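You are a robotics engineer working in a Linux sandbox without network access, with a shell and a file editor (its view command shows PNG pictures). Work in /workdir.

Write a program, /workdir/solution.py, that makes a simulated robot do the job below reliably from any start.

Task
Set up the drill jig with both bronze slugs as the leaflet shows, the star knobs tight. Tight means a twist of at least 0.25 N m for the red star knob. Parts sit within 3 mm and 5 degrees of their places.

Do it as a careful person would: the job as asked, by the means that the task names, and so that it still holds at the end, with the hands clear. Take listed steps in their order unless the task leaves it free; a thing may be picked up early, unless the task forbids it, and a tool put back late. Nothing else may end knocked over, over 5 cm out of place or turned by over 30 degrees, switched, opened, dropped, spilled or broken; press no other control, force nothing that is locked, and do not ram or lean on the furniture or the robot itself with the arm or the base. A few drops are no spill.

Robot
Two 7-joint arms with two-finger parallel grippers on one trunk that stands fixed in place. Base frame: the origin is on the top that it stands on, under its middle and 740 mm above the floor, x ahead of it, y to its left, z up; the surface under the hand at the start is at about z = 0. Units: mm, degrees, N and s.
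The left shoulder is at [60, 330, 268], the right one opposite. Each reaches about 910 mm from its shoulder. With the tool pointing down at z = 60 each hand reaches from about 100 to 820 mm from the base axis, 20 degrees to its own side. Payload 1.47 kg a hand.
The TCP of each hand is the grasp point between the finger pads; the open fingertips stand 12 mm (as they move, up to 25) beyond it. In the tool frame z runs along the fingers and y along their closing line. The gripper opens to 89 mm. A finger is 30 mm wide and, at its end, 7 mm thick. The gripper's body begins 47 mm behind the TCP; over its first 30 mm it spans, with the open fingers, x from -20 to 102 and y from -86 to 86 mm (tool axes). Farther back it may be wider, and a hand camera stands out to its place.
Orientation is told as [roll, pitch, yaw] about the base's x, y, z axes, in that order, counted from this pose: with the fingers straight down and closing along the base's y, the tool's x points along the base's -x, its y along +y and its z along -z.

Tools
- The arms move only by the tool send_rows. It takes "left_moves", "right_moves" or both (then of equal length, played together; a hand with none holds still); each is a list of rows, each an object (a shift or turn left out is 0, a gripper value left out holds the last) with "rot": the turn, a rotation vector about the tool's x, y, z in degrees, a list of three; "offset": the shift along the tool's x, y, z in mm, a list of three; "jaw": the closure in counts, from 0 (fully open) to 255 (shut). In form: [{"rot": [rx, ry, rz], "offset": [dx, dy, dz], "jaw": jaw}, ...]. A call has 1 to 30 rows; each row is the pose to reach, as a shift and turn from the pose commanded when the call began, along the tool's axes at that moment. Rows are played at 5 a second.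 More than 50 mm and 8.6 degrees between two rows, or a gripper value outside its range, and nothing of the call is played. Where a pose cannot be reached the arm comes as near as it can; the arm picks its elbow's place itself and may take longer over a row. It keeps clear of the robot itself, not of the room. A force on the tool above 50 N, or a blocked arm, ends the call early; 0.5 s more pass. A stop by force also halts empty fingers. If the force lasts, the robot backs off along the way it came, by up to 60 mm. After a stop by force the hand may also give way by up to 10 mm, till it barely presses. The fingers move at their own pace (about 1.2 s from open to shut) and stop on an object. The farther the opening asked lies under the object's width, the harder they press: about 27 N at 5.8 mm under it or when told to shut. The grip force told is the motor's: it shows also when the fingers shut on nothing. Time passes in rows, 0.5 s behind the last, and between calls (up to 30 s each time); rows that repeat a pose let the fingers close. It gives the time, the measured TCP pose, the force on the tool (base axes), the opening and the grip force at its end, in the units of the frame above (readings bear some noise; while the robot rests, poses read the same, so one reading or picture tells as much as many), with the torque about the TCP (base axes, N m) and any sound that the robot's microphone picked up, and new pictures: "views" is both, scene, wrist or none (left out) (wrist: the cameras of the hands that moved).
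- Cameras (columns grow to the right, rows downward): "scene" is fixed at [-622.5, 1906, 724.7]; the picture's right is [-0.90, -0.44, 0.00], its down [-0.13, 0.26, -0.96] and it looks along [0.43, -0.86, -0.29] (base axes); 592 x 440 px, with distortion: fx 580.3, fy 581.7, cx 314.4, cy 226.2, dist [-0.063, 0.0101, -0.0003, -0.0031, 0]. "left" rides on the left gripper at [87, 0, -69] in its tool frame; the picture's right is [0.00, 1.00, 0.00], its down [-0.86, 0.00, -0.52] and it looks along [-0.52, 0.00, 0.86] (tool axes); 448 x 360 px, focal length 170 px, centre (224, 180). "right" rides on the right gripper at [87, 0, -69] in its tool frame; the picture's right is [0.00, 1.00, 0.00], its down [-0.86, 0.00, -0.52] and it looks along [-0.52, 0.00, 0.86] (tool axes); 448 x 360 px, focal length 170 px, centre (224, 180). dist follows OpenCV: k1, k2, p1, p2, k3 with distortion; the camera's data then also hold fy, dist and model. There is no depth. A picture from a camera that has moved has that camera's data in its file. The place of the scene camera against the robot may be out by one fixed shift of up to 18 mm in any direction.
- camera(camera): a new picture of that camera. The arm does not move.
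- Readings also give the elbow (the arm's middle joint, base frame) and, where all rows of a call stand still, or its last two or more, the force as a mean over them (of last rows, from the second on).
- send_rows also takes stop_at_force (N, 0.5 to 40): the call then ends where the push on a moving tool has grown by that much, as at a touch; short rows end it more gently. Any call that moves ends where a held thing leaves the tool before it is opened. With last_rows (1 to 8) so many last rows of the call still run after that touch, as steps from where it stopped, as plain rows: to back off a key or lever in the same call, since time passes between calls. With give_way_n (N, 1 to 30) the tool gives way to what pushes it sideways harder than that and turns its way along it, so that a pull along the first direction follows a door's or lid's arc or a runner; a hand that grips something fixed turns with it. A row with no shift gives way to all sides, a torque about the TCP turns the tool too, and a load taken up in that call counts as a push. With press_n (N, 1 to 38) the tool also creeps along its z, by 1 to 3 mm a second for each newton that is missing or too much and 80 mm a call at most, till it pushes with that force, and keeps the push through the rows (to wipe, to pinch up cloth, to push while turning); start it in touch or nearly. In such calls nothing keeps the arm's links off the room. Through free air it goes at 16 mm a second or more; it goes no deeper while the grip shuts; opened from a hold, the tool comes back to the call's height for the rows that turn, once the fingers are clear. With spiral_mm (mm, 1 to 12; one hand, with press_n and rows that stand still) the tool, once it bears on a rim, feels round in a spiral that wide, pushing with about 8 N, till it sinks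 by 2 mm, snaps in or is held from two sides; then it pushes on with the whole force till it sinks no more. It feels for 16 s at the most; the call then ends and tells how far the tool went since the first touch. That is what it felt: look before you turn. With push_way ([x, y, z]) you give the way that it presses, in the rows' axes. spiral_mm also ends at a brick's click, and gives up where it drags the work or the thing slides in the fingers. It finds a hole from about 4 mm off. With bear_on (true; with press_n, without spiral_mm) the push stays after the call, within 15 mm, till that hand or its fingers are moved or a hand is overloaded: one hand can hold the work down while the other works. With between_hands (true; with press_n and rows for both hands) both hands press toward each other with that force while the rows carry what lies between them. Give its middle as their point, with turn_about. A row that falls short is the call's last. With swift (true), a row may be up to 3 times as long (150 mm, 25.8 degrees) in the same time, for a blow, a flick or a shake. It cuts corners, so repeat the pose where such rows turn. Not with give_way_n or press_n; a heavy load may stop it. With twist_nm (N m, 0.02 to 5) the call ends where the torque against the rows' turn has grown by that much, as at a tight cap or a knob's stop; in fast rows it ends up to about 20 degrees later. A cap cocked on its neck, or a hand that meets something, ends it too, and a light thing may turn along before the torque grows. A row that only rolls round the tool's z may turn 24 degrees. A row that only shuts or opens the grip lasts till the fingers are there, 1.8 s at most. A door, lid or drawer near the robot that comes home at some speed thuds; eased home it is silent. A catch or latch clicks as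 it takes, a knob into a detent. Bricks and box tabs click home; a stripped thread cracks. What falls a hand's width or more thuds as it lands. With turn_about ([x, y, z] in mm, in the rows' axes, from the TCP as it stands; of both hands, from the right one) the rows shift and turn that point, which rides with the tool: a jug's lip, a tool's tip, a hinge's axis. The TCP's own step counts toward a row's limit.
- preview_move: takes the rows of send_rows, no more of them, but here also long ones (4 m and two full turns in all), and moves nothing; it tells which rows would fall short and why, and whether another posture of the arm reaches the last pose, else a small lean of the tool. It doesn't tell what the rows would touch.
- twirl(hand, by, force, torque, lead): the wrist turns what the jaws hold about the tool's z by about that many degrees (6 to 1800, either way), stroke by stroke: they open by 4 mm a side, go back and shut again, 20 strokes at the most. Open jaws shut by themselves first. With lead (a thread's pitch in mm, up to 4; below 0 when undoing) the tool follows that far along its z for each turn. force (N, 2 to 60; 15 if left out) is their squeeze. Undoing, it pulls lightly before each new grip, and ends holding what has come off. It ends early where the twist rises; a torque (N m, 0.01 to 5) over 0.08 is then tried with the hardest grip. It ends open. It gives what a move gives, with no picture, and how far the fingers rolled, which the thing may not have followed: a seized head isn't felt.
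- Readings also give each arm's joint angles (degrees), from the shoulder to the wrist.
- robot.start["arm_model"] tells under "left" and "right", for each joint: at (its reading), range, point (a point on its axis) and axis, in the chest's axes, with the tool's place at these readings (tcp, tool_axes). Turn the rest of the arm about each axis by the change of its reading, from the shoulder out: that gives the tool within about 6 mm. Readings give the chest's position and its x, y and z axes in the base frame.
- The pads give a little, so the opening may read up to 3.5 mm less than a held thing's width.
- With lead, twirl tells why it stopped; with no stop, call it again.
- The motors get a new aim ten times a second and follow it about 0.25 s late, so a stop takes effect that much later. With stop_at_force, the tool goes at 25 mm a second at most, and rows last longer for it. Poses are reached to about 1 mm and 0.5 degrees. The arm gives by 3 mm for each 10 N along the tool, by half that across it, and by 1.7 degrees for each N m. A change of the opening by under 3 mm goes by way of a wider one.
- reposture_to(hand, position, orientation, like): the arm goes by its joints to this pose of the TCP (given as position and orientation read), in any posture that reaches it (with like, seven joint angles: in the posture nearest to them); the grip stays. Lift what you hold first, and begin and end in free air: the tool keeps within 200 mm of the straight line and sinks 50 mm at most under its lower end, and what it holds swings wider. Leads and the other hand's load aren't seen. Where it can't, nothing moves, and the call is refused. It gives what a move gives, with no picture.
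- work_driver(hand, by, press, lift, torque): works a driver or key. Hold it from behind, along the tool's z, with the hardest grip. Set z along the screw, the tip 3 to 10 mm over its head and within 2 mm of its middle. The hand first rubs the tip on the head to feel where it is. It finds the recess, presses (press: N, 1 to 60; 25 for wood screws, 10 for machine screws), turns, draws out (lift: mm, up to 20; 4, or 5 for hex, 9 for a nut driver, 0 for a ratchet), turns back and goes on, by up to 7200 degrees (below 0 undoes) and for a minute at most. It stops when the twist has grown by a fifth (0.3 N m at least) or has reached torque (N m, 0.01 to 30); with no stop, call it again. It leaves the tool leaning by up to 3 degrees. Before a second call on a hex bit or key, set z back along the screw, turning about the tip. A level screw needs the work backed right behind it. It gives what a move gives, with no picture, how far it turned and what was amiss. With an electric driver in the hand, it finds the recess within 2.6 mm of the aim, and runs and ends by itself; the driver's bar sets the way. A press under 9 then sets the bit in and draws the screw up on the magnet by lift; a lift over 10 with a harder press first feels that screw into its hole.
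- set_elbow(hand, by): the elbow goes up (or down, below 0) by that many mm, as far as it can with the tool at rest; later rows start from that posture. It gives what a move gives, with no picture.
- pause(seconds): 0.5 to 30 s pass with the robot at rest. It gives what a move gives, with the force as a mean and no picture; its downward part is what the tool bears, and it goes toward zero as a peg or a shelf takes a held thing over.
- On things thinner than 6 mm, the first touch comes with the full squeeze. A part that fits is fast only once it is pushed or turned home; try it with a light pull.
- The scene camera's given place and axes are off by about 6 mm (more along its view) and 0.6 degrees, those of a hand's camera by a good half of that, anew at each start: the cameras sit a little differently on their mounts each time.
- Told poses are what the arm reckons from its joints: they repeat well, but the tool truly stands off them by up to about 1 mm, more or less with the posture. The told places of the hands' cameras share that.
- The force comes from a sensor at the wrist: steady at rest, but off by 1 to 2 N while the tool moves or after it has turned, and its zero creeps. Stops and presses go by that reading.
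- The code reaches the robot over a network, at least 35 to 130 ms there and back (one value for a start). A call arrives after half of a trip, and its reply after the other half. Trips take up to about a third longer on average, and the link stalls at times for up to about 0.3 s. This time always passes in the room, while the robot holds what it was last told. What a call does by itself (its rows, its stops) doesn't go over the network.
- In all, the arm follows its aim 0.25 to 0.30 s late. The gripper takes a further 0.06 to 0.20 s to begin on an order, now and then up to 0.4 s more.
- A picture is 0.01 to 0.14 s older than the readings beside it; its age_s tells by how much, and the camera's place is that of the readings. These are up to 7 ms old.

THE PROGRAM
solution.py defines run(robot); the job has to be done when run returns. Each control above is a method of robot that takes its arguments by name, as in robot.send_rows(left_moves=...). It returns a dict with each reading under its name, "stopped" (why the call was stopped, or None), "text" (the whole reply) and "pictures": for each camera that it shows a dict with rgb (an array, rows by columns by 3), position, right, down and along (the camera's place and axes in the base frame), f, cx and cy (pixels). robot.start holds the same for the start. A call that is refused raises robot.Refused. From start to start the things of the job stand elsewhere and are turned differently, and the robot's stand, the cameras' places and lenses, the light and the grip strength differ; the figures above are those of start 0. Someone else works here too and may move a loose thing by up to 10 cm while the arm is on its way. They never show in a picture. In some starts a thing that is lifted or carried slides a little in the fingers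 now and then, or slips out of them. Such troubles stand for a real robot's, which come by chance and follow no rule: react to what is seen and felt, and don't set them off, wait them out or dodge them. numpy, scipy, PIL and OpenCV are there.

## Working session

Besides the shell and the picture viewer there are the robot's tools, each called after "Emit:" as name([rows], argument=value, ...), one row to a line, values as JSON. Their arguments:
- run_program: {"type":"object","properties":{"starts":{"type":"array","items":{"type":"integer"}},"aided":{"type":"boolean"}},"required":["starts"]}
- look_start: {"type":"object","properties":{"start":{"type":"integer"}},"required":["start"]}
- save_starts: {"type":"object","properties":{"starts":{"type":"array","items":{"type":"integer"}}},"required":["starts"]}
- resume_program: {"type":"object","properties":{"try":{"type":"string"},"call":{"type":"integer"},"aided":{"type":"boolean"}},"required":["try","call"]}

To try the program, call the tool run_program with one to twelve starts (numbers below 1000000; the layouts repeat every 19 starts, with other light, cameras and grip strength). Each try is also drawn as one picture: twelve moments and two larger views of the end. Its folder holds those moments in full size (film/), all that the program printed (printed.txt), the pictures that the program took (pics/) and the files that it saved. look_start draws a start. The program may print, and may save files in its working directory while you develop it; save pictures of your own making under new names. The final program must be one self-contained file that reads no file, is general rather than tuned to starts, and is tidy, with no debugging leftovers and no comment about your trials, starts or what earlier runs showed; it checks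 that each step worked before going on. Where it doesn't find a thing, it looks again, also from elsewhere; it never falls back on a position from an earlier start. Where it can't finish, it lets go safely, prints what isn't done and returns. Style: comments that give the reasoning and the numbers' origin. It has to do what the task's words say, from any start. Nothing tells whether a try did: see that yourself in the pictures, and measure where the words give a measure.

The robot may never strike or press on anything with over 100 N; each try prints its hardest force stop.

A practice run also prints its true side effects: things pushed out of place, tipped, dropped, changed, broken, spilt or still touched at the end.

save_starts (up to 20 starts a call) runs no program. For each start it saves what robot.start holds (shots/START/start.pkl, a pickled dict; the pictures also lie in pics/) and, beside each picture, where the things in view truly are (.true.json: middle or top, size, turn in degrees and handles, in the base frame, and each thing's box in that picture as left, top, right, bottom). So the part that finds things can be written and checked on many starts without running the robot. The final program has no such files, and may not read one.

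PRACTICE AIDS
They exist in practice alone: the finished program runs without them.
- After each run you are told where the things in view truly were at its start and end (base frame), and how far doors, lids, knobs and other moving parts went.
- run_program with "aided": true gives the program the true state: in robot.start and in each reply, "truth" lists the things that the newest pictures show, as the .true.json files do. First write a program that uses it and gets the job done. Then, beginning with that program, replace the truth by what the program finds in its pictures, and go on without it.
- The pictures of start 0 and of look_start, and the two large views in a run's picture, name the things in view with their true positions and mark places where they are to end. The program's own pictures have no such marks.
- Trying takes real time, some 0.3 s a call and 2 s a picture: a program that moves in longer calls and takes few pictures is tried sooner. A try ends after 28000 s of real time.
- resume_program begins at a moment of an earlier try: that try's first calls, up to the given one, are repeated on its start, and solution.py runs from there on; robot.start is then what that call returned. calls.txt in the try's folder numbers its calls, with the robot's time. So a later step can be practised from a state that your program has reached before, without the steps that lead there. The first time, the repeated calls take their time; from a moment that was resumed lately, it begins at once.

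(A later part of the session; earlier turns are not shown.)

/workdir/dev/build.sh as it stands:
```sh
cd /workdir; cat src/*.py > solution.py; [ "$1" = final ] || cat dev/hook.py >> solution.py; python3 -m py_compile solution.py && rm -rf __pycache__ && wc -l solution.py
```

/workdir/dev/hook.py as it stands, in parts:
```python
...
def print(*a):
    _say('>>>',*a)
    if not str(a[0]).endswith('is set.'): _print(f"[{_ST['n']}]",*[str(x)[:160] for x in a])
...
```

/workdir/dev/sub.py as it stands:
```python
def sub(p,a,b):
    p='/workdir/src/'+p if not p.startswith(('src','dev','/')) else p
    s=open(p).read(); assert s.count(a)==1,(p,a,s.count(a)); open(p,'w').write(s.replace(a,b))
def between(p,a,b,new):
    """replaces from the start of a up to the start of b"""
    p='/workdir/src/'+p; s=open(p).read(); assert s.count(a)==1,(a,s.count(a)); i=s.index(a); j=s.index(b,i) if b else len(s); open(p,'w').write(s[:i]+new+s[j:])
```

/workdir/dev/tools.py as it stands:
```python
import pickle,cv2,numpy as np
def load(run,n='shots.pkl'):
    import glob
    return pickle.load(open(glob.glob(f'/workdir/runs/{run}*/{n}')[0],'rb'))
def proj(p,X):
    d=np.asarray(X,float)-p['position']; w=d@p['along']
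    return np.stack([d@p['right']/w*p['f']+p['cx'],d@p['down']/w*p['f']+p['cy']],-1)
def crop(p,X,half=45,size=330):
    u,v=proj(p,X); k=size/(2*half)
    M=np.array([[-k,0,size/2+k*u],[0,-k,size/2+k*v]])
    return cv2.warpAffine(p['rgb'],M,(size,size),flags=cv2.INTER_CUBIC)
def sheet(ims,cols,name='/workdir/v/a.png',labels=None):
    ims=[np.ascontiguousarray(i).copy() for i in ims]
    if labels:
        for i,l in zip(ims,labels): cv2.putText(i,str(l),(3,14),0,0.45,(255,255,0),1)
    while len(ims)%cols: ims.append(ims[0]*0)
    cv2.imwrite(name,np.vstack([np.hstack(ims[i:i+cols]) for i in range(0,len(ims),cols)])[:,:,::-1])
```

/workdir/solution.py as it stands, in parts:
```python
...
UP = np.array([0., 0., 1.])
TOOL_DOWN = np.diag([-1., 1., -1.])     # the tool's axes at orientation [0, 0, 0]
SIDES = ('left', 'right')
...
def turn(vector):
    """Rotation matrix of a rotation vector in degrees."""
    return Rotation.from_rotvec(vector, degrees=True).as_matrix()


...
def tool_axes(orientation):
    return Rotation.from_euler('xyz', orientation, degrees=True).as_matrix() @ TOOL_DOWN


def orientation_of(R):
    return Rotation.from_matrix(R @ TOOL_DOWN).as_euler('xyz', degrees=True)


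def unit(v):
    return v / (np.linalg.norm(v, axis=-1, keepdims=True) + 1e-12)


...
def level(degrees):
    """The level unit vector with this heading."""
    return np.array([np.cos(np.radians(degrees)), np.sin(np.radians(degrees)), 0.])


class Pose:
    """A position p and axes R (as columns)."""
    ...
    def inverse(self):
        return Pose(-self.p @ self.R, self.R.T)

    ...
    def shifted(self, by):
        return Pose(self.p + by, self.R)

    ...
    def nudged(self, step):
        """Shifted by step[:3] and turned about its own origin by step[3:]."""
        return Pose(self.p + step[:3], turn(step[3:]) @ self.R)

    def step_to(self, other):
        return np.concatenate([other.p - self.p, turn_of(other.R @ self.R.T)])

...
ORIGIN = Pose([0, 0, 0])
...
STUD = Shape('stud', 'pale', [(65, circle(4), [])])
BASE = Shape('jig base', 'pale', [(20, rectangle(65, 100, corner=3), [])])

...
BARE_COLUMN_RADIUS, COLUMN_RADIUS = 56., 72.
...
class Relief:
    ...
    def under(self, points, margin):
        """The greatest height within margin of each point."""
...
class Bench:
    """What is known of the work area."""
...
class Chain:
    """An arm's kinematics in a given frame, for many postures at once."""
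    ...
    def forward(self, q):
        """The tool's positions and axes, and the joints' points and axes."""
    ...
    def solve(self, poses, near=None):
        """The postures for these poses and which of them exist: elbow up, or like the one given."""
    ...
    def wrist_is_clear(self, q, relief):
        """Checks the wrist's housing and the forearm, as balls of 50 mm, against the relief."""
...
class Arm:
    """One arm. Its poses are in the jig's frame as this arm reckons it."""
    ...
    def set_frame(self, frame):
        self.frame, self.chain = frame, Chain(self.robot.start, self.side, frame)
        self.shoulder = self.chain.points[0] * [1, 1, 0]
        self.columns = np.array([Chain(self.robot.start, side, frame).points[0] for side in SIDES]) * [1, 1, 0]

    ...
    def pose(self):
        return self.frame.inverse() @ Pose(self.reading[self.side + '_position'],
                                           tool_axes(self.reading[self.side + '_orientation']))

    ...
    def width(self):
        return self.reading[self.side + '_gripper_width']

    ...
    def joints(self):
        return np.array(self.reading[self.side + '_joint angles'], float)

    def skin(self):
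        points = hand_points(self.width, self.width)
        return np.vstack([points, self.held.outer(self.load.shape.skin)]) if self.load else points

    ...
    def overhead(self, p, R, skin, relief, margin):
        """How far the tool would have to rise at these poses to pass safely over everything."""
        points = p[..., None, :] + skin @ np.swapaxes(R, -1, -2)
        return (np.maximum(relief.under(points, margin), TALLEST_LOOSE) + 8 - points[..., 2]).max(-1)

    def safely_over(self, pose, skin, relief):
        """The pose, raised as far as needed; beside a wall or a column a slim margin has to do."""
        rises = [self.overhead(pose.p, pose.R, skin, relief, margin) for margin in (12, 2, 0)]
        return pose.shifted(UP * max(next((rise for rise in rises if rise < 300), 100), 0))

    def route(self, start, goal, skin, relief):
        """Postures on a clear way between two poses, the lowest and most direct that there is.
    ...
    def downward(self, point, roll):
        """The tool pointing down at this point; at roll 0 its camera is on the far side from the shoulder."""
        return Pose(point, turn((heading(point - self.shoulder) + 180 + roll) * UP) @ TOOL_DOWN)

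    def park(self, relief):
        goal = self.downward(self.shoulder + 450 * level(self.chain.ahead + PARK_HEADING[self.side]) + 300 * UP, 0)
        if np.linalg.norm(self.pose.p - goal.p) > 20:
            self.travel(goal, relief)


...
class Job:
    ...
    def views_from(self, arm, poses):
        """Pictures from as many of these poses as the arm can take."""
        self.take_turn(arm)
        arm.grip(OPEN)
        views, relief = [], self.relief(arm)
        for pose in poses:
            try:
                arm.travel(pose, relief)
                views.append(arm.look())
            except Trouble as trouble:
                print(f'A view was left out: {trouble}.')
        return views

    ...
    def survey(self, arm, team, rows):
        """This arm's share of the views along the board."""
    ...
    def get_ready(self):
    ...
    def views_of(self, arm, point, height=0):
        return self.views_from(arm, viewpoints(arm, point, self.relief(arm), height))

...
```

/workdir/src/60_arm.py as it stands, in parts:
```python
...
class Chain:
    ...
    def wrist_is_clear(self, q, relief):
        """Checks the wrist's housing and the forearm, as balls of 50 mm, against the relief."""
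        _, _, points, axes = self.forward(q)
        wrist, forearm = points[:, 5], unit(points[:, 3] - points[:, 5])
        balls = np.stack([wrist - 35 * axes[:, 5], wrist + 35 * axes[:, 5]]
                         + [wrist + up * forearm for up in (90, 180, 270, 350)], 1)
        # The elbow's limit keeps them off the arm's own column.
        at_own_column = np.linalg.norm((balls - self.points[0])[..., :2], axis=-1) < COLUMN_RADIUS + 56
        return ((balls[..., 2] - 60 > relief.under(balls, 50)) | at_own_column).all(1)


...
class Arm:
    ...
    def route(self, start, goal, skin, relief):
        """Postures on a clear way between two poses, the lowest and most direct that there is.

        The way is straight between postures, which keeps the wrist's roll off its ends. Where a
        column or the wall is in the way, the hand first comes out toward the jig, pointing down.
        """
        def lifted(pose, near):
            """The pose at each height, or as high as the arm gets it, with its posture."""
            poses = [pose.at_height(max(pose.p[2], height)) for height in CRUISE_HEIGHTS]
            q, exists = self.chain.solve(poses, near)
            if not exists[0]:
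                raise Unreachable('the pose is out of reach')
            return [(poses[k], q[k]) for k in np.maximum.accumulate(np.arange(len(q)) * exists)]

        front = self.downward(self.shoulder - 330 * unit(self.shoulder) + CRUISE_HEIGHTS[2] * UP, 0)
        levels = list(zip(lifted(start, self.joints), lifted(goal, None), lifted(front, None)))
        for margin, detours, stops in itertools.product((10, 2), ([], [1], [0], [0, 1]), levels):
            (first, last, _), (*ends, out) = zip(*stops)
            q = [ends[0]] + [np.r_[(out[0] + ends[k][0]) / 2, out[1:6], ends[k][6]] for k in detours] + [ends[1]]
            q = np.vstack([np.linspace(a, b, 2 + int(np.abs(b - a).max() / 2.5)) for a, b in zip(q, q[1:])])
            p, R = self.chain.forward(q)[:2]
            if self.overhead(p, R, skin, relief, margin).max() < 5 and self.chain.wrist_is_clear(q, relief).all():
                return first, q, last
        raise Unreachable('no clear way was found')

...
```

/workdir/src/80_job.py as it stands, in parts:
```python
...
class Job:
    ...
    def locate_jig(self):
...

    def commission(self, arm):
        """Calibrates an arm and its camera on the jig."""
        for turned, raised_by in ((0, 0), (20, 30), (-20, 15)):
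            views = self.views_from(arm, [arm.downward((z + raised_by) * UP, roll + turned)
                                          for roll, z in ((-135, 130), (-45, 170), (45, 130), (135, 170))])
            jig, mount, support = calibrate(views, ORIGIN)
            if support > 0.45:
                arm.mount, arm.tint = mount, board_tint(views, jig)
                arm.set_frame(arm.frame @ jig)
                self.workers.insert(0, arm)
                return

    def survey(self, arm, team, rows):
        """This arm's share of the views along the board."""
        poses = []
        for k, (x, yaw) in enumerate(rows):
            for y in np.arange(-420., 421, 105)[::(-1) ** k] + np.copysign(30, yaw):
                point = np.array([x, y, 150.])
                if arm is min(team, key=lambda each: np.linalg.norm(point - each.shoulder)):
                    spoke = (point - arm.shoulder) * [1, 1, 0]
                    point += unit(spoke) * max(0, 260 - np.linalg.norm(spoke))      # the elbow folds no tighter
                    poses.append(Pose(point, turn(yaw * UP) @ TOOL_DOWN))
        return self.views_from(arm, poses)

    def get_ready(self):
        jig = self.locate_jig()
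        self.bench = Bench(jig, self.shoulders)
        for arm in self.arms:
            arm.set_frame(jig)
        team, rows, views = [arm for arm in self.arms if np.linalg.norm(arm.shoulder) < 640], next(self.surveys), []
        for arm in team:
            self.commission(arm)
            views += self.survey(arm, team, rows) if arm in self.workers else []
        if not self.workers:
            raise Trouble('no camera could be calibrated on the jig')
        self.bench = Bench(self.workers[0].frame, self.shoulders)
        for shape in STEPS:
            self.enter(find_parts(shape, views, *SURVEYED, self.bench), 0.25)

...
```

```bash
cd /workdir; python3 - <<'E'
import pickle,numpy as np
for s in (100,106):
    L=pickle.load(open(f'/workdir/runs/025_start{s}/log.pkl','rb'))
    print(s)
    for l in L:
        if l[0]=='call' and l[1]>=13 and (l[2]=='reposture_to' or l[1]>=24):
            kw,r=l[3],l[4]
            print(l[1],l[2],'like',np.round(kw.get('like',[]),0),'got',np.round(r['left_joint angles'],0),r['left_position'],r['left_orientation'],'elbow',r['left_elbow'])
E
grep -v "^\[2[456]" runs/025_start100/dev.txt | cut -c1-300; python3 -c "
import pickle;s=pickle.load(open('/workdir/shots/100/start.pkl','rb'));print(s['arm_model']['left']['range'])"; cat dev/tr.sh; cat dev/mkposes.py | head -50
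```

```text
100
13 reposture_to like [ 41.   2.   0. 124.  -0.  53. 135.] got [ 49.   2.  -8. 125.   0.  53. 135.] [406.4, 26.3, 169.9] [0.2, -0.2, -86.2] elbow [105.9, 288.1, 558.9]
15 reposture_to like [ 56. -22.   0. 153.   0.  50. -34.] got [ 56. -23.   0. 153.   0.  50. -35.] [240.3, 60.7, 150.4] [0.0, 0.2, 89.5] elbow [24.0, 383.0, 559.1]
17 reposture_to like [ 42. -38.   0. 163.   0.  55. -48.] got [ 42. -38.   0. 164.   0.  55. -48.] [252.5, 155.1, 150.2] [0.0, 0.2, 89.6] elbow [-45.1, 425.2, 529.9]
19 reposture_to like [ 18. -38.   0. 163.   0.  55. -72.] got [ 18. -38.  -0. 163.  -0.  55. -72.] [307.5, 249.3, 149.6] [0.1, 0.2, 89.6] elbow [-73.1, 374.0, 531.0]
21 reposture_to like [ -14.  -38.    0.  163.    0.   55. -104.] got [ -15.  -38.    0.  164.    0.   55. -105.] [311.8, 393.3, 149.7] [0.0, 0.1, 89.6] elbow [-76.2, 294.0, 529.8]
23 reposture_to like [ -39.  -38.    0.  163.    0.   55. -130.] got [ -37.  -38.   -3.  163.   -2.   55. -128.] [260.7, 495.2, 150.0] [-0.1, 0.1, 89.6] elbow [-54.1, 247.1, 529.9]
24 send_rows like [] got [ -37.  -38.   -2.  164.   -2.   55. -128.] [260.7, 495.1, 150.0] [0.0, -0.1, 89.6] elbow [-54.1, 247.1, 529.9]
25 send_rows like [] got [ -37.  -38.   -2.  164.   -2.   55. -128.] [260.7, 495.1, 150.0] [0.0, 0.0, 89.6] elbow [-54.1, 247.1, 529.9]
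106
13 reposture_to like [ 49.  18.   0. 111.   0.  51.  45.] got [ 49.  18.   0. 111.  -0.  51.  45.] [404.4, -71.6, 130.0] [-0.2, 0.1, 175.5] elbow [150.1, 224.9, 532.0]
15 reposture_to like [ 49.  15.   0. 109.  -0.  57. 135.] got [ 51.  14.  -2. 109.   0.  57. 135.] [404.3, -71.8, 170.1] [0.2, -0.1, -94.4] elbow [139.0, 234.9, 539.1]
17 reposture_to like [ 54. -12.  -0. 140.   0.  52.  18.] got [ 56. -12.  -2. 140.  -0.  52.  18.] [286.9, 19.4, 169.5] [0.2, -0.1, 143.9] elbow [56.2, 337.9, 566.1]
18 reposture_to like [ 56. -23.   0. 154.   0.  50. -35.] got [ 56. -24.  -0. 154.   0.  50. -35.] [239.5, 66.9, 150.0] [0.0, 0.3, 89.5] elbow [21.1, 389.0, 557.2]
20 reposture_to like [ 41. -38.   0. 163.   0.  55. -49.] got [ 41. -39.   0. 164.   0.  55. -49.] [255.6, 159.1, 149.8] [-0.1, 0.1, 89.7] elbow [-47.0, 423.2, 529.9]
22 reposture_to like [ 17. -38.   0. 163.   0.  55. -74.] got [ 17. -38.  -1. 164.  -0.  55. -74.] [308.5, 256.7, 149.5] [0.1, 0.2, 89.7] elbow [-75.0, 371.9, 530.1]
24 reposture_to like [ -16.  -38.    0.  163.   -0.   55. -106.] got [ -16.  -38.   -0.  163.    0.   55. -106.] [310.3, 400.7, 149.6] [0.1, 0.4, 89.6] elbow [-74.3, 292.2, 531.0]
25 send_rows like [] got [ -16.  -38.    0.  163.    0.   55. -106.] [310.3, 400.7, 149.5] [0.1, 0.2, 89.6] elbow [-74.3, 292.2, 531.0]
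26 send_rows like [] got [ -16.  -38.    0.  163.    0.   55. -106.] [310.3, 400.7, 149.5] [0.1, 0.2, 89.6] elbow [-74.3, 292.2, 531.0]
[14 25s] calibrate [3.5, 3.4, 0.0] [0.6, 3.5, -3.8, 0.1, 0.2, 0.1] 0.63
[[-175.0, 175.0], [-116.0, 118.0], [-175.0, 175.0], [-3.0, 181.0], [-175.0, 175.0], [-95.0, 178.0], [-175.0, 175.0]]
cd /workdir; (OMP_NUM_THREADS=1 python3 dev/t_route2.py 0 > /tmp/p0.txt 2>&1 &  OMP_NUM_THREADS=1 python3 dev/t_route2.py 1 > /tmp/p1.txt 2>&1; wait); cut -c1-220 /tmp/p0.txt /tmp/p1.txt
import sys; A=sys.argv[1:]; sys.argv=['x']; __name__='m'
exec(open('/workdir/dev/t_plan.py').read())
rng=np.random.default_rng(int(A[0])); out=[]
for run in RUNS[int(A[0])::2]:
    arms,b,jigs=world(run); parts=list(b.parts)
    for k in range(7):
        part=parts[rng.integers(len(parts))]; old=part.pose; shape=part.shape
        for _ in range(100):
            p=old.p+rng.uniform(30,100)*level(rng.uniform(0,360))
            tilt=rng.choice({PILLAR:[0,90],SLUG:[0,90],GUIDE:[0,90,180],KNOB:[0,57,180],RING:[0,180]}.get(shape,[0]))
            R=turn(rng.uniform(0,360)*UP)@turn([0,tilt,0]); p[2]=ground_height(p)+shape.lowest(R)
            sk=Pose(p,R).outer(shape.skin)
            if (b.relief('left',part).under(sk,4)<=ground_height(p)+.1).all() and ground_height(p)<20 and not b.taken(p): break
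        else: continue
        part.put(Pose(p,R)); pl=best_plan(arms,part,home_of(shape,50),b)
        if not pl: print(run,'NO PLAN',shape.name,jigs['left'].outer(p).round(),tilt,flush=True)
        else:
            V=viewpoints(pl.arm,p,b.relief(pl.arm.side))
            if len(V)<2: print(run,'NO VIEW',shape.name,jigs['left'].outer(p).round(),tilt,flush=True)
            P=lambda x:x and (x.p,x.R)
            out.append((run,parts.index(part),P(part.pose),pl.arm.side,[P(v) for v in V],P(pl.before),P(pl.aside),P(part.pose.inverse()@pl.pick),pl.width,pl.opening))
        part.put(old)
pickle.dump(out,open(f'/tmp/poses{A[0]}.pkl','wb')); print(len(out))
```

```bash
cd /workdir; cat > dev/t_posture.py <<'E'
import pickle,glob,numpy as np
n=0;bad=0
for d in sorted(glob.glob('runs/0[12][0-9]_start*')):
    try: L=pickle.load(open(d+'/log.pkl','rb'))
    except Exception: continue
    for l in L:
        if l[0]=='call' and l[2]=='reposture_to':
            kw,r=l[3],l[4]; n+=1
            q=np.array(r[kw['hand']+'_joint angles']); like=np.array(kw['like'])
            dev=np.abs(q-like)
            if dev.max()>25: bad+=1; print(d[5:],l[1],kw['hand'],'like',np.round(like).astype(int),'got',np.round(q).astype(int))
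print(n,bad)
E
python3 dev/t_posture.py | tail -70
```

```text
013_start48 46 right like [-28   0  -3 102   0  78  84] got [-61   0  31 101  -1  78  85]
013_start48 83 left like [-74   0  -3 115   0  65 -14] got [-101    0   25  114   -1   66  -13]
013_start48 226 left like [-76  -1   1 117   0  64 -21] got [-33  -1 -41 117  -1  64 -21]
013_start48 332 left like [-78   0   2 117  -1  63 -10] got [-50   0 -26 117   0  63 -10]
013_start48 579 left like [-116   -1   12  113   -3   69  -10] got [-90  -1 -14 113  -3  68 -10]
013_start57 43 right like [-29   1  -2 101   0  79  85] got [-62   1  31 101  -1  78  85]
013_start57 292 right like [-95   0  -5 102   1  79  14] got [-67  -1 -33 102   1  78  14]
015_start49 35 left like [-83   1   0 113   0  66  50] got [-58   1 -25 113   1  66  50]
015_start76 46 right like [-31   1  -2 101   0  78  83] got [-66   1  33 101   0  78  84]
015_start76 289 right like [-93   0  -5 102   1  79  14] got [-64   0 -34 102   1  78  14]
015_start76 428 right like [-61   0  -4 101   1  79   3] got [-34   0 -31 101   1  79   3]
015_start76 542 left like [-88  -1   2 115  -1  66 -17] got [-60  -1 -26 115  -1  65 -17]
016_start57 43 right like [-29   1  -2 101   0  79  85] got [-64   0  33 101  -1  79  85]
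016_start76 46 right like [-31   1  -2 101   0  79  83] got [-62   1  30 101   0  78  84]
018_start58 44 right like [-32   1  -2 100   0  79  83] got [-62   1  29 100  -1  79  83]
020_start42 184 left like [-21   0  -4 115   0  65  16] got [ 16   0 -41 115   0  65  16]
020_start42 227 left like [-28   0  -2 114   0  66  25] got [-62   0  31 114   0  66  25]
020_start42 280 left like [-48  -1   7 126  -1  55 -78] got [-12  -1 -28 126  -2  55 -78]
020_start42 422 left like [-21   0  -5 115   1  65  16] got [ 16   0 -42 116   0  64  16]
020_start42 430 right like [-29   0  -3 101   0  78   8] got [-60   0  28 102   0  78   7]
020_start42 541 left like [-35  -1   1 119   0  61  66] got [  2  -1 -35 120  -1  61  66]
020_start45 48 right like [-25   0  -4 101   0  79  86] got [-57   0  28 102   0  79  86]
020_start45 487 right like [-41   0   3 101   0  78 -67] got [ -6   0 -32 101   0  78 -68]
020_start47 43 right like [-31   1  -2 101   0  79  84] got [-61   0  28 101   0  78  83]
020_start47 135 left like [-80   1   0 109   0  69  -7] got [-56   2 -25 109   1  69  -8]
020_start47 453 right like [-31   1  -3 101   0  79  77] got [  4   1 -39 101   1  79  76]
020_start95 45 right like [-31   1  -2 100   0  79  83] got [-61   1  29 101  -1  78  84]
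021_start40 346 left like [-108   -1   -2  109    0   71    4] got [-80  -1 -28 109   0  72   4]
021_start40 352 right like [-29   0  -3 101   0  78   9] got [-60   0  28 101   0  79   9]
021_start40 379 right like [-58   0  13 102  -1  77 -10] got [-24   0 -22 102  -1  78 -10]
021_start40 436 left like [-76   0  -1 114   0  66  42] got [-49   0 -28 114   0  66  42]
021_start46 144 left like [-32   0  -3 121   0  59   3] got [-63   0  28 122   0  59   3]
021_start46 360 left like [-34   0   1 119   0  61   2] got [  2   0 -36 118   0  62   2]
021_start50 47 right like [-33   1  -2 100   0  79  79] got [-65   1  30 101   0  78  79]
021_start50 98 right like [-33   0  -1 102   0  78  19] got [  2   0 -37 102   0  78  19]
021_start51 43 right like [-31   0  -2 101   0  78  84] got [-62   0  29 102   0  78  84]
021_start51 210 left like [-31   0  -1 123   0  57 -15] got [-60  -1  27 124   0  57 -15]
021_start51 211 left like [  1   1   0 127   0  52 -19] got [-40   1  41 127  -1  52 -18]
021_start51 407 left like [-41  -1   0 119   0  62  48] got [ -4  -1 -37 119  -1  62  48]
021_start53 3 left like [-70   1   2 100   0  80 -55] got [-44   1 -24 100   0  79 -56]
021_start95 45 right like [-31   1  -2 100   0  79  83] got [-63   1  29 101   0  78  83]
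021_start95 299 right like [-93   0  -5 102   1  79  14] got [-65   0 -33 101   1  79  14]
021_start95 410 left like [-113    0   -1  110   -1   76   -2] got [-86   0 -28 110  -1  76  -2]
021_start95 584 left like [-44  -1   1 119   0  61  36] got [ -6  -1 -36 119  -1  61  36]
022_start43 45 right like [-32   1  -2 101   0  78  83] got [-61   1  27 101   0  79  83]
022_start43 206 right like [-61   0  -4 101   1  79   9] got [-34   0 -31 101   1  79   9]
022_start43 212 left like [-74   1  -3 117   0  62  13] got [-100    1   23  117   -1   62   14]
022_start44 46 right like [-31   0  -2 102   0  78  84] got [-64   0  31 102   0  78  84]
022_start44 425 left like [-103   -1    9  113   -2   68  -12] got [-74  -1 -20 113  -2  68 -12]
022_start44 525 right like [-108   -1    0  102    0   79   -5] got [-79  -1 -28 102   0  79  -4]
022_start52 226 left like [-98   0  -4 113   1  67  18] got [-73   1 -29 112   2  67  18]
022_start52 391 right like [-58   0  13 102  -1  78  -9] got [-24   0 -22 101  -1  78  -9]
022_start52 541 right like [-48  -1   0 103   0  78  -9] got [-11  -1 -37 102  -1  78  -8]
022_start52 603 left like [-88  -1   0 115   0  66  47] got [-46  -2 -41 116  -1  65  47]
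022_start52 920 right like [-48  -1   1 102   0  78  -9] got [-11   0 -36 102   0  78  -9]
022_start52 981 left like [-48   2   1 118   0  61  72] got [-22   1 -26 118   1  61  72]
022_start52 1042 right like [-38   0   1 101   0  78 -12] got [ -3   0 -35 102   0  78 -12]
022_start54 376 right like [-29   0  -3 102   0  78  13] got [-61   0  29 102   0  78  13]
022_start55 48 right like [-23   1  -4 101   0  78  87] got [-52   1  25 101  -1  78  87]
022_start56 46 right like [-31   1  -2 101   0  79  83] got [-60   0  27 101   0  78  84]
022_start56 348 left like [-73   0  -1 117   0  63   1] got [-43   0 -30 117   0  63   1]
022_start56 354 right like [-26  -1  -3 103   0  78  14] got [-58  -1  28 103   0  78  13]
022_start56 355 right like [ 16   1  -2 101   0  78  19] got [-31   1  46 101  -1  78  19]
022_start56 669 right like [-108   -1    0  102    0   79   -4] got [-77  -1 -30 102   0  79  -3]
022_start79 155 left like [-73   1  -4 114  -1  65   0] got [-100    2   22  114   -2   65    0]
022_start79 243 left like [-88   1   5 115  -2  64 -50] got [-64   2 -20 114  -1  64 -50]
022_start86 42 right like [-30   0  -2 102   0  78  84] got [-62   0  29 102   0  78  84]
022_start86 87 right like [-53   0  -1 102   0  78  22] got [-11   0 -43 102   0  78  22]
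022_start86 627 left like [-83   0   1 113   0  67   7] got [-56   0 -26 113   0  67   8]
5824 87
```

```bash
cd /workdir; bash dev/build.sh final; cat > dev/t_stuck.py <<'E'
import pickle,sys,types
exec(open('/workdir/solution.py').read())
for s in (100,106):
    start=pickle.load(open(f'/workdir/shots/{s}/start.pkl','rb'))
    L=pickle.load(open(f'/workdir/runs/025_start{s}/log.pkl','rb'))
    robot=types.SimpleNamespace(start=start,Refused=KeyError)
    job=Job(robot); views=[l for l in L if l[0]=='view']
    first=[l for l in views if l[1]>3][0]
    job.bench=Bench(Pose(*first[4]),job.shoulders)
    arm=job.arms[0]; arm.set_frame(Pose(*views[-1][4])); arm.reading=[l for l in L if l[0]=='call'][-1][4]
    relief=job.relief(arm); q=arm.joints[None]; c=arm.chain
    print(s,'frame shift',np.round(Pose(*first[4]).step_to(arm.frame),1),'wrist clear at start',c.wrist_is_clear(q,relief))
    _,_,points,axes=c.forward(q); wrist,forearm=points[:,5],unit(points[:,3]-points[:,5])
    balls=np.stack([wrist-35*axes[:,5],wrist+35*axes[:,5]]+[wrist+up*forearm for up in (90,180,270,350)],1)
    print(' distance to own column',np.linalg.norm((balls-c.points[0])[...,:2],axis=-1).round(1),'relief',relief.under(balls,50))
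    print(' hand overhead',arm.overhead(arm.pose.p,arm.pose.R,arm.skin(),relief,2))
    for name,goal in (('park',arm.downward(arm.shoulder+450*level(c.ahead+160)+300*UP,0)),('row2',Pose([40,390,150],turn(-90*UP)@TOOL_DOWN))):
        try: r=arm.route(arm.safely_over(arm.pose,arm.skin(),relief),arm.safely_over(goal,arm.skin(),relief),arm.skin(),relief); print(' ',name,'ok',len(r[1]))
        except Trouble as t: print(' ',name,t)
E
python3 dev/t_stuck.py
```

```text
1918 solution.py
100 frame shift [ 3.5  3.4  0.   0.   0.  -0.5] wrist clear at start [ True]
 distance to own column [[185.9 188.6 100.8  18.3  66.  139.9]] relief [[   8.    0. 1000. 1000. 1000.    0.]]
 hand overhead -57.906770140555864
  park no clear way was found
  row2 no clear way was found
106 frame shift [ 4.4  2.3  0.   0.   0.  -0.7] wrist clear at start [ True]
 distance to own column [[188.  187.8 101.4  18.2  65.  138.9]] relief [[   8.    0. 1000. 1000. 1000.    0.]]
 hand overhead -38.26109247387623
  park no clear way was found
  row2 no clear way was found
```

```bash
cd /workdir; ls shots; cat dev/t_route2.py; sed -n 1,40p dev/t_plan.py; python3 - <<'E'
import pickle,glob,numpy as np
for f in sorted(glob.glob('/workdir/shots/*/start.pkl'),key=lambda f:int(f.split('/')[-2])):
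    s=pickle.load(open(f,'rb')); print(f.split('/')[-2],s['chest position'],np.round(s['arm_model']['left']['point'][0]),s['left_position'],s['right_position'],np.round(s['left_joint angles']).astype(int))
E
nproc
```

```text
0
1
10
100
106
11
12
13
14
15
16
17
18
2
3
4
5
6
7
8
9
import sys; A=sys.argv[1:]; sys.argv=['x']; __name__='m'
exec(open('/workdir/dev/t_plan.py').read())
W={}; n=0; bad=0; t0=time.time(); slow=0
for run,k,pp,side,V,before,aside,grip,width,opening in pickle.load(open(f'/tmp/poses{A[0]}.pkl','rb')):
    if run not in W: W={run:world(run)}
    arms,b,jigs=W[run]; arm=arms[SIDES.index(side)]; part=b.parts[k]; old=part.pose; part.put(Pose(*pp)); rel=b.relief(side); rel2=b.relief(side,part)
    park=arm.downward(arm.shoulder + 450 * level(arm.chain.ahead + PARK_HEADING[side]) + 300 * UP, 0); mid=arm.downward(130*UP,0)
    V=[Pose(*v) for v in V]; before=Pose(*before); so=hand_points(OPEN,OPEN); sp=hand_points(opening,opening); sl=np.vstack([hand_points(width,width),Pose(*grip).inverse().outer(part.shape.skin)])
    legs=[('park>view',park,V[0],so,rel),('mid>view',mid,V[0],so,rel),('v>v',V[0],V[1],so,rel),('view>park',V[1],park,so,rel),('v>pick',V[1],before,sp,rel)] if V else []
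    legs+=[('park>pick',park,before,sp,rel),('pick>park',before,park,sp,rel)]
    legs+=[('pick>aside',before,Pose(*aside),sl,rel2),('aside>mid',Pose(*aside),mid,so,rel2)] if aside else [('pick>mid',before,mid,sl,rel2)]
    for name,s,g,skin,r in legs:
        s,g=arm.safely_over(s,skin,r),arm.safely_over(g,skin,r)
        arm.reading=dict(arm.reading); arm.reading[side+'_joint angles']=arm.chain.solve([s])[0][0]; n+=1; t1=time.time()
        try: arm.route(s,g,skin,r)
        except Unreachable: bad+=1; print(run,side,name,part.shape.name,arm.frame.outer(s.p).round(),slant(s),arm.frame.outer(g.p).round(),slant(g),arm.joints.round(),arm.chain.solve([g])[0][0].round(),flush=True)
        slow=max(slow,time.time()-t1)
    part.put(old)
print(bad,'of',n,f'{time.time()-t0:.0f}s slowest {slow:.1f}')
exec(open('/workdir/dev/lib.py').read())
class Rb:
    def __init__(s,st): s.start=st
def world(run):
    V,jigs,T=jigged(run); n=int(run.split('start')[1])%19
    rb=Rb(pickle.load(open(f'/workdir/shots/{n}/start.pkl','rb'))); arms=[Arm(rb,h) for h in SIDES]
    sh={a.side:a.shoulder for a in arms}
    for a in arms: a.set_frame(jigs[a.side])
    b=Bench(jigs['left'],sh)
    for t,per in T: b.parts.append(Part(shape_of(t),list(per.values())[0],1))
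    return arms,b,jigs
def slant(p): return round(angle_between(p.axis,-UP))
if __name__=='__main__':
  for run in RUNS[int(sys.argv[1])::2]:
    arms,b,jigs=world(run); t0=time.time(); out=[]
    for shape in STEPS:
        for part,st in zip(sorted(b.loose(shape),key=lambda p:p.pose.p[1]),STATIONS):
            for it in range(4):
                rel={h:b.relief(h,part) for h in SIDES}; home=home_of(shape,st)
                P=[p for p in [best_plan(arms,part,home,b)] if p]
                where=f'{shape.name.split()[-1]}@{np.round(jigs["left"].outer(part.pose.p)[:2]).astype(int).tolist()}/{part.pose.tilt:.0f}'
                if not P: out.append('NO PLAN '+where); break
                p=max(P,key=lambda p:p.merit)
                if len(viewpoints(p.arm,part.pose.p,rel[p.arm.side]))<2: out.append('NO VIEW '+where)
                if p.aside is None:
                    if p.merit<7.5: out.append(f'tight {where} {p.merit:.1f} {p.arm.side[0]}')
                    break
                out.append(f'turn {where} {p.arm.side[0]} {slant(p.pick)}>{slant(p.aside)} m{p.merit:.0f}')
                new=p.aside@p.pick.inverse()@part.pose
                part.put(new.at_height(ground_height(new.p)+shape.lowest(new.R)))
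            part.station=st
    print(run[4:],f'{time.time()-t0:.0f}s','; '.join(out),flush=True)
0 [0.1, -0.1, 268.0] [ 60. 330.   0.] [399.2, 234.9, 336.7] [386.5, -63.3, 300.9] [  83  -42  -46  121  -29   91 -135]
1 [-0.1, -0.1, 268.0] [ 60. 330.   0.] [362.3, 288.8, 350.3] [383.7, -77.4, 343.3] [  64  -46  -36  125  -25   94 -144]
2 [-0.2, 0.1, 268.1] [ 60. 330.   0.] [368.7, 133.1, 312.4] [343.7, -187.2, 333.4] [  61  -24  -24  125  -10   78 -138]
3 [-0.0, 0.1, 267.9] [ 60. 330.   0.] [368.7, 132.7, 356.2] [386.7, -252.8, 352.0] [  61  -24  -22  117   -9   85 -139]
4 [-0.1, -0.0, 268.0] [ 60. 330.   0.] [452.1, 99.6, 253.3] [390.8, -248.0, 274.9] [  28   -4    2  117    0   67 -150]
5 [-0.1, -0.1, 268.2] [ 60. 330.   0.] [360.1, 153.0, 316.4] [381.7, -87.6, 334.0] [  64  -29  -26  126  -12   80 -137]
6 [-0.1, -0.0, 268.0] [ 60. 330.   0.] [368.4, 280.3, 324.7] [374.4, -116.0, 330.4] [  67  -46  -38  129  -27   90 -142]
7 [-0.1, 0.0, 267.9] [ 60. 330.   0.] [292.5, 655.3, 271.3] [446.6, -122.0, 274.5] [-28 -16 -23 125  -7  70 131]
8 [0.0, -0.1, 268.1] [ 60. 330.   0.] [390.2, 31.0, 321.6] [361.8, -381.5, 348.7] [  36   -7    6  109    1   78 -138]
9 [-0.0, 0.1, 268.0] [ 60. 330.   0.] [419.3, 343.8, 300.1] [384.3, -74.5, 346.7] [  61  -38  -47  126  -27   83 -156]
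10 [-0.1, -0.1, 268.2] [ 60. 330.   0.] [367.7, 281.0, 342.9] [378.9, -100.0, 348.2] [  32  -34  -16  127   -9   86 -161]
11 [0.0, -0.1, 267.9] [ 60. 330.   0.] [370.8, 126.4, 349.9] [345.1, -184.3, 342.9] [  61  -23  -22  117   -8   84 -139]
12 [-0.1, -0.0, 268.0] [ 60. 330.   0.] [421.9, 309.8, 265.5] [389.2, -41.6, 309.1] [  57  -33  -44  132  -23   75 -156]
13 [0.1, 0.0, 267.8] [ 60. 330.   0.] [380.6, 91.6, 310.9] [392.2, -246.7, 325.2] [  37  -15   -1  119    0   76 -143]
14 [0.1, -0.1, 267.9] [ 60. 330.   0.] [433.1, 162.8, 288.7] [373.8, -117.8, 339.6] [  40  -14  -14  121   -3   72 -153]
15 [-0.0, 0.1, 267.9] [ 60. 330.   0.] [462.3, -18.4, 294.3] [68.5, -730.5, 328.2] [  34   11    8   93   -2   76 -138]
16 [-0.1, -0.0, 268.1] [ 60. 330.   0.] [356.4, 162.5, 333.7] [366.6, -137.2, 356.0] [  62  -30  -24  125  -12   83 -138]
17 [-0.1, -0.1, 268.0] [ 60. 330.   0.] [363.1, 146.9, 341.1] [411.2, -212.3, 316.5] [  61  -27  -23  122  -10   83 -138]
18 [0.0, 0.0, 267.8] [ 60. 330.   0.] [427.0, 178.7, 273.2] [364.6, -142.6, 328.2] [  39  -16  -15  126   -4   70 -154]
100 [0.2, -0.0, 268.1] [ 60. 330.   0.] [388.2, 252.4, 312.4] [366.0, -138.7, 323.1] [  35  -29  -17  129   -8   79 -158]
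106 [-0.1, 0.2, 268.0] [ 60. 330.   0.] [369.9, 128.9, 334.3] [410.2, -214.5, 257.9] [  61  -23  -22  120   -9   82 -139]
2
```

```bash
cd /workdir; cat > dev/t_startup.py <<'E'
"""Kinematic stand-in for the robot: start-up, surveys, reviews and parking with random frame errors."""
import pickle,sys,glob,json,time,re
exec(open('/workdir/solution.py').read())
seed,N=int(sys.argv[1]),int(sys.argv[2]); rng=np.random.default_rng(seed)
class Fake:
    Refused=KeyError
    def __init__(s,start):
        s.start=start; s.r={k:v for k,v in start.items()}; s.r.update(stopped=None,text=''); s.ch={h:Chain(start,h,ORIGIN) for h in SIDES}
    def pose(s,h): return Pose(s.r[h+'_position'],tool_axes(s.r[h+'_orientation']))
    def put(s,h,pose,near):
        q,ok=s.ch[h].solve([pose],np.array(near,float))
        s.r=dict(s.r); s.r[h+'_position']=pose.p+rng.normal(0,.3,3); s.r[h+'_orientation']=orientation_of(pose.R); s.r[h+'_joint angles']=q[0]
        return s.r
    def reposture_to(s,hand,position,orientation,like):
        like=np.array(like); d=rng.normal(0,2) if abs(like[1])>3 else rng.uniform(-40,40); like[2]+=d; like[0]-=d*(abs(like[1])<=3)
        return s.put(hand,Pose(position,tool_axes(orientation)),like)
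    def send_rows(s,left_moves=None,right_moves=None,**k):
        h='left' if left_moves else 'right'; p0=s.pose(h)
        for row in left_moves or right_moves:
            if 'jaw' in row: s.r[h+'_gripper_width']=89*(1-row['jaw']/255)
            s.put(h,p0@Pose(row.get('offset',[0,0,0]),turn(row.get('rot',[0,0,0]))),s.r[h+'_joint angles'])
        return s.r
Arm.look=lambda s:1
Arm.view=lambda s:1
board_tint=lambda v,j:0
find_parts=lambda *a:[]
JIG={}
for d in glob.glob('/workdir/shots/*'):
    for f in glob.glob(d+'/pics/*.true.json'):
        T=json.load(open(f)); T=T if isinstance(T,list) else next(v for v in T.values() if isinstance(v,list))
        for t in T:
            if t['name']=='jig base': JIG[int(d.split('/')[-1])]=t['centre'][:2]
msgs=[]
def print_(*a): msgs.append(a[0])
_p=print; print=print_
keys=sorted(JIG)
for n in range(N):
    k=keys[(n+seed*7)%len(keys)]; start=pickle.load(open(f'/workdir/shots/{k}/start.pkl','rb')); rb=Fake(start)
    true=Pose([*JIG[k],0]); err=np.r_[rng.normal(0,4.5,2),0,0,0,rng.normal(0,.8)]
    job=Job(rb); find_jig=lambda v:true.nudged(err)
    calibrate=lambda v,j:(next(a for a in job.arms if a not in job.workers).frame.inverse()@true.nudged(np.r_[rng.normal(0,.8,2),0,0,0,0]),ORIGIN,.6)
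    if np.linalg.norm(true.p[:2]-[60,330])>=640: calibrate=lambda v,j:(job.arms[1].frame.inverse()@true,ORIGIN,.6)
    for h in SIDES:
        p=rb.pose(h); rb.put(h,p.shifted(rng.uniform(-35,35,3)),rb.r[h+'_joint angles'])
    for a in job.arms: a.reading=rb.r
    msgs.clear(); t0=time.time()
    try:
        job.get_ready(); msgs.append('|')
        for _ in range(2):
            rows=next(job.surveys)
            for arm in list(job.workers): job.survey(arm,job.workers,rows)
            msgs.append('|')
        job.views_of(job.workers[0],60*UP,10)
        for arm in job.arms: arm.park(job.relief(arm))
    except Trouble as t: msgs.append(f'GAVE UP {t}')
    _p(k,JIG[k],np.round(err[[0,1,5]],1),f'{time.time()-t0:.0f}s',' '.join(m.replace('A view was left out: ','') for m in msgs)[:200],flush=True)
E
(OMP_NUM_THREADS=1 python3 dev/t_startup.py 0 21 > /tmp/s0.txt 2>&1 & OMP_NUM_THREADS=1 python3 dev/t_startup.py 1 21 > /tmp/s1.txt 2>&1; wait); cat /tmp/s0.txt /tmp/s1.txt
```

```text
0 [410.0, 30.0] [ 0.6 -0.6  0.5] 1s the pose is out of reach. the pose is out of reach. the pose is out of reach. the pose is out of reach. the pose is out of reach. the pose is out of reach. the pose is out of reach. the pose is out of
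1 [410.0, 30.0] [-0.  3. -1.] 3s | | the pose is out of reach. the pose is out of reach. the pose is out of reach. |
2 [410.0, -20.0] [-11.3  -1.4   0.1] 8s no clear way was found. no clear way was found. no clear way was found. no clear way was found. GAVE UP no clear way was found
3 [410.0, -70.0] [-0.4 -0.  -0.6] 3s | | the pose is out of reach. the pose is out of reach. |
4 [360.0, -20.0] [ 8.9 -1.1 -0.5] 11s no clear way was found. no clear way was found. no clear way was found. no clear way was found. | the pose is out of reach. the pose is out of reach. the pose is out of reach. | the pose is out of rea
5 [410.0, 30.0] [-6.9 -5.5  1.2] 9s no clear way was found. no clear way was found. no clear way was found. no clear way was found. GAVE UP no clear way was found
6 [410.0, 30.0] [-4.6  5.8 -0.3] 3s | | the pose is out of reach. the pose is out of reach. the pose is out of reach. |
7 [410.0, 30.0] [ 4.1 -2.2  0.7] 3s | | the pose is out of reach. the pose is out of reach. the pose is out of reach. |
8 [360.0, -70.0] [0.4 5.1 0.5] 3s | the pose is out of reach. the pose is out of reach. the pose is out of reach. | |
9 [410.0, 30.0] [1.5 3.8 1.4] 3s | | the pose is out of reach. the pose is out of reach. the pose is out of reach. |
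10 [410.0, 30.0] [ 1.9 -4.   1.9] 9s no clear way was found. no clear way was found. no clear way was found. no clear way was found. GAVE UP no clear way was found
11 [410.0, -70.0] [0.9 0.2 0.5] 3s | | the pose is out of reach. the pose is out of reach. |
12 [360.0, 80.0] [ 2.6  5.4 -0.2] 4s | the pose is out of reach. the pose is out of reach. | the pose is out of reach. the pose is out of reach. |
13 [410.0, 30.0] [2.1 0.4 0.6] 3s | | the pose is out of reach. the pose is out of reach. the pose is out of reach. |
14 [410.0, -20.0] [ 3.1 -0.8 -0. ] 3s | | the pose is out of reach. |
16 [410.0, -70.0] [-3.6  6.3 -0.1] 3s | | the pose is out of reach. the pose is out of reach. |
17 [410.0, 30.0] [ 2.6 -6.3 -0. ] 3s | | the pose is out of reach. the pose is out of reach. the pose is out of reach. |
18 [410.0, 30.0] [-0.2 -8.  -0.6] 3s | | the pose is out of reach. the pose is out of reach. the pose is out of reach. |
100 [410.0, 30.0] [0.3 4.  0.1] 3s | | the pose is out of reach. the pose is out of reach. the pose is out of reach. |
106 [410.0, -70.0] [-3.   0.7 -0.7] 5s no clear way was found. | | the pose is out of reach. the pose is out of reach. |
0 [410.0, 30.0] [ 1.6 -8.4  0.8] 3s | | the pose is out of reach. the pose is out of reach. the pose is out of reach. |
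7 [410.0, 30.0] [1.6 3.7 0.3] 3s | | the pose is out of reach. the pose is out of reach. the pose is out of reach. |
8 [360.0, -70.0] [-1.1  3.3  0.6] 3s | the pose is out of reach. the pose is out of reach. the pose is out of reach. | the pose is out of reach. |
9 [410.0, 30.0] [ 1.8 10.8  1.3] 3s | | the pose is out of reach. the pose is out of reach. |
10 [410.0, 30.0] [-2.5  2.3 -2.2] 9s no clear way was found. no clear way was found. no clear way was found. no clear way was found. GAVE UP no clear way was found
11 [410.0, -70.0] [-4.9 -1.  -0.7] 3s | | the pose is out of reach. the pose is out of reach. |
12 [360.0, 80.0] [ 6.8 -1.4  0.7] 3s | the pose is out of reach. the pose is out of reach. | the pose is out of reach. the pose is out of reach. |
13 [410.0, 30.0] [-1.5 -4.1  0.9] 9s no clear way was found. no clear way was found. no clear way was found. no clear way was found. GAVE UP no clear way was found
14 [410.0, -20.0] [ 4.8 -6.  -0. ] 3s | | the pose is out of reach. |
16 [410.0, -70.0] [ 5.3 -4.8  0.8] 5s no clear way was found. | | the pose is out of reach. the pose is out of reach. |
17 [410.0, 30.0] [-1.1  0.4  1.3] 11s no clear way was found. no clear way was found. no clear way was found. no clear way was found. no clear way was found. GAVE UP no clear way was found
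18 [410.0, 30.0] [1.6 1.5 0.1] 3s | | the pose is out of reach. the pose is out of reach. the pose is out of reach. |
100 [410.0, 30.0] [ -0.2 -10.1   1.1] 9s no clear way was found. no clear way was found. no clear way was found. no clear way was found. GAVE UP no clear way was found
106 [410.0, -70.0] [-6.8  3.4 -1. ] 5s no clear way was found. | | the pose is out of reach. the pose is out of reach. |
0 [410.0, 30.0] [-3.1 -3.7 -0. ] 3s | | the pose is out of reach. the pose is out of reach. the pose is out of reach. |
1 [410.0, 30.0] [-2.8 -2.6 -0.7] 3s | | the pose is out of reach. the pose is out of reach. the pose is out of reach. |
2 [410.0, -20.0] [ 6.8 -3.9  0.4] 3s | | the pose is out of reach. |
3 [410.0, -70.0] [ 1.6  2.2 -0.6] 3s | | the pose is out of reach. the pose is out of reach. |
4 [360.0, -20.0] [-1.3  2.6 -0.5] 3s | the pose is out of reach. the pose is out of reach. the pose is out of reach. | the pose is out of reach. the pose is out of reach. |
5 [410.0, 30.0] [-0.2  3.8  0.7] 3s | | the pose is out of reach. the pose is out of reach. the pose is out of reach. |
6 [410.0, 30.0] [-0.4  1.4 -0.5] 3s | | the pose is out of reach. the pose is out of reach. the pose is out of reach. |
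7 [410.0, 30.0] [1.1 0.9 0.9] 3s | | the pose is out of reach. the pose is out of reach. the pose is out of reach. |
```

```bash
cd /workdir; python3 - <<'E'
exec(open('/workdir/dev/sub.py').read())
sub('80_job.py','''    def commission(self, arm):
''','''    def adopt(self, jig):
        """Maps the bench round this frame, and hands it to the arms that have not measured their own."""
        self.bench = Bench(jig, self.shoulders)
        for arm in self.arms:
            if arm not in self.workers:
                arm.set_frame(jig)

    def commission(self, arm):
''')
sub('80_job.py','''                arm.set_frame(arm.frame @ jig)
''','''                self.adopt(arm.frame @ jig)
''')
sub('80_job.py','''        jig = self.locate_jig()
        self.bench = Bench(jig, self.shoulders)
        for arm in self.arms:
            arm.set_frame(jig)
''','''        self.adopt(self.locate_jig())
''')
sub('80_job.py','''        self.bench = Bench(self.workers[0].frame, self.shoulders)
''','')
sub('80_job.py','''                    poses.append(Pose(point, turn(yaw * UP) @ TOOL_DOWN))
''','''                    # The wrist's roll doesn't go all the way round, so a nearby yaw may have to do.
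                    turns = [Pose(point, turn((yaw + by) * UP) @ TOOL_DOWN) for by in (0, 30, -30)]
                    poses.append(turns[arm.chain.solve(turns)[1].argmax()])
''')
sub('60_arm.py','''        # The elbow's limit keeps them off the arm's own column.
        at_own_column = np.linalg.norm((balls - self.points[0])[..., :2], axis=-1) < COLUMN_RADIUS + 56
''','''        # The elbow's limit keeps them off the arm's own column; 20 mm more cover the relief's errors.
        at_own_column = np.linalg.norm((balls - self.points[0])[..., :2], axis=-1) < COLUMN_RADIUS + 50 + 20
''')
sub('60_arm.py','''            if not exists[0]:
''','''            if near is None and not exists[0]:
''')
sub('60_arm.py','''            if self.overhead(p, R, skin, relief, margin).max() < 5 and self.chain.wrist_is_clear(q, relief).all():
''','''            # The first few degrees only lead away from where the wrist is anyway.
            if self.overhead(p, R, skin, relief, margin).max() < 5 and self.chain.wrist_is_clear(q, relief)[3:].all():
''')
E
bash dev/build.sh final; awk 'length>120' solution.py
sed -i 's/rng.normal(0,4.5,2),0,0,0,rng.normal(0,.8)/rng.normal(0,6,2),0,0,0,rng.normal(0,1.2)/; s/^msgs=\[\]/JIG[15]=[410.,-370.]; msgs=[]/' dev/t_startup.py
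(OMP_NUM_THREADS=1 python3 dev/t_startup.py 0 105 > /tmp/s0.txt 2>&1 & OMP_NUM_THREADS=1 python3 dev/t_startup.py 1 105 > /tmp/s1.txt 2>&1; wait); cat /tmp/s0.txt /tmp/s1.txt | wc -l;  cat /tmp/s0.txt /tmp/s1.txt | grep -v "s | | |$" | head -70
```

```text
1924 solution.py
210
```

```bash
cd /workdir
sed -n 1,200p dev/lib.py | cut -c1-200 | head -60
```

```text
import sys,glob,time; sys.path.insert(0,'/workdir/dev')
from tools import load,sheet,pickle
for f in sorted(glob.glob('/workdir/src/*.py')): exec(compile(open(f).read(),f,'exec'))
np.set_printoptions(precision=2,suppress=True,linewidth=200)
I0=Pose([0,0,0])
def view_of(p,mount=I0,frame=I0):
    h=p['hand']; st=p['state']
    hand=Pose(st[h+'_position'],tool_axes(st[h+'_orientation'])); eye=hand.inverse()@Pose(p['position'],Rotation.from_matrix(np.column_stack([p['right'],p['down'],p['along']])).as_matrix())
    v=View(p,frame.inverse()@hand,st[h+'_gripper_width'],eye,mount); v.tag=p['tag']; v.side=h; v.truth=p.get('truth'); return v
def start_views(st): return [view_of(dict(st['pictures'][h],hand=h,state=st,tag='start')) for h in SIDES]
def vcrop(v,X,half=35,size=280,P=(),col=(255,0,255)):
    u,w=v.project(np.array(X,float)); k=size/(2*half)
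    im=cv2.warpAffine(np.uint8(v.rgb),np.array([[-k,0,size/2+k*u],[0,-k,size/2+k*w]]),(size,size),flags=cv2.INTER_CUBIC)
    if len(P):
        for q in (np.array([u,w])-v.project(P))*k+size/2: cv2.circle(im,(int(q[0]*8),int(q[1]*8)),5,col,-1,cv2.LINE_AA,3)
    return im
def dataset(run):
    s=load(run); B=[t for p in s for t in p['truth'] or [] if t['name']=='jig base'][0]['centre']
    jig0=Pose([B[0]+4,B[1]-5,0],turn(1.5*UP)); cal={}
    for h in SIDES:
        V=[view_of(p) for p in s if p['hand']==h and p['tag']=='cal']
        cal[h]=calibrate(V,jig0) if V else (Pose([B[0],B[1],0]),I0,0)
    things=[]
    for p in s:
        for t in p['truth'] or []:
            if not any(o['name']==t['name'] and np.linalg.norm(np.subtract(o['centre'],t['centre']))<15 for o in things): things.append(t)
    return [view_of(p,cal[p['hand']][1]) for p in s],cal,B,things
RUNS=['005_start0','005_start10']+[f'008_start{n}' for n in range(20,29)]+[f'009_start{n}' for n in (30,31,32,33,35,36,37)]
SH={'pillar':PILLAR,'ring':RING,'slug':SLUG,'leaf':LEAF,'guide':GUIDE,'washer':WASHER,'knob':KNOB}
def shape_of(t): return SH.get(t['name'].split()[-1])
def true_pose(t,az=None):
    sh=shape_of(t); R=turn((t['yaw']+(90 if sh is LEAF else 0))*UP)
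    if t['tilt']>1 and az is not None: R=turn(t['tilt']*level(az+90))@R
    return Pose(t['centre'],R)
def closes(run):
    V,cal,B,things=dataset(run); out=[]
    for t in things:
        vs=[v for v in V if isinstance(v.tag,tuple) and v.tag[1]['name']==t['name'] and np.linalg.norm(np.subtract(v.tag[1]['centre'],t['centre']))<5]
        if vs: out.append((t,vs,cal[vs[0].side][0].p-[B[0],B[1],0]))
    return out
_cal=None
def cached(run):
    """views (calibrated), jigs per side, B, [(truth, {side: Pose})]"""
    global _cal,_truth
    if _cal is None: _cal=pickle.load(open('/workdir/dev/cal.pkl','rb')); _truth=pickle.load(open('/workdir/dev/truth.pkl','rb'))
    c=_cal[run]; jigs={h:Pose(c[h][0],c[h][1]) for h in SIDES}
    V=[view_of(p,Pose(c[p['hand']][2],c[p['hand']][3])) for p in load(run)]
    return V,jigs,[(t,{h:Pose(p[0],p[1]) for h,p in per.items()}) for t,per in _truth[run]]

def jigged(run):
    """everything in the jig's frame"""
    V,jigs,T=cached(run); c=_cal[run]; jigs={h:j.flattened() for h,j in jigs.items()}
    tint={h:board_tint([v for v in V if v.side==h and v.tag=='cal'],jigs[h]) for h in SIDES}
    V=[view_of(p,Pose(c[p['hand']][2],c[p['hand']][3]),jigs[p['hand']]) for p in load(run)]
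    for v in V: v.sort_colours(tint[v.side])
    return V,jigs,[(t,{h:jigs[h].inverse()@p for h,p in per.items()}) for t,per in T]
```

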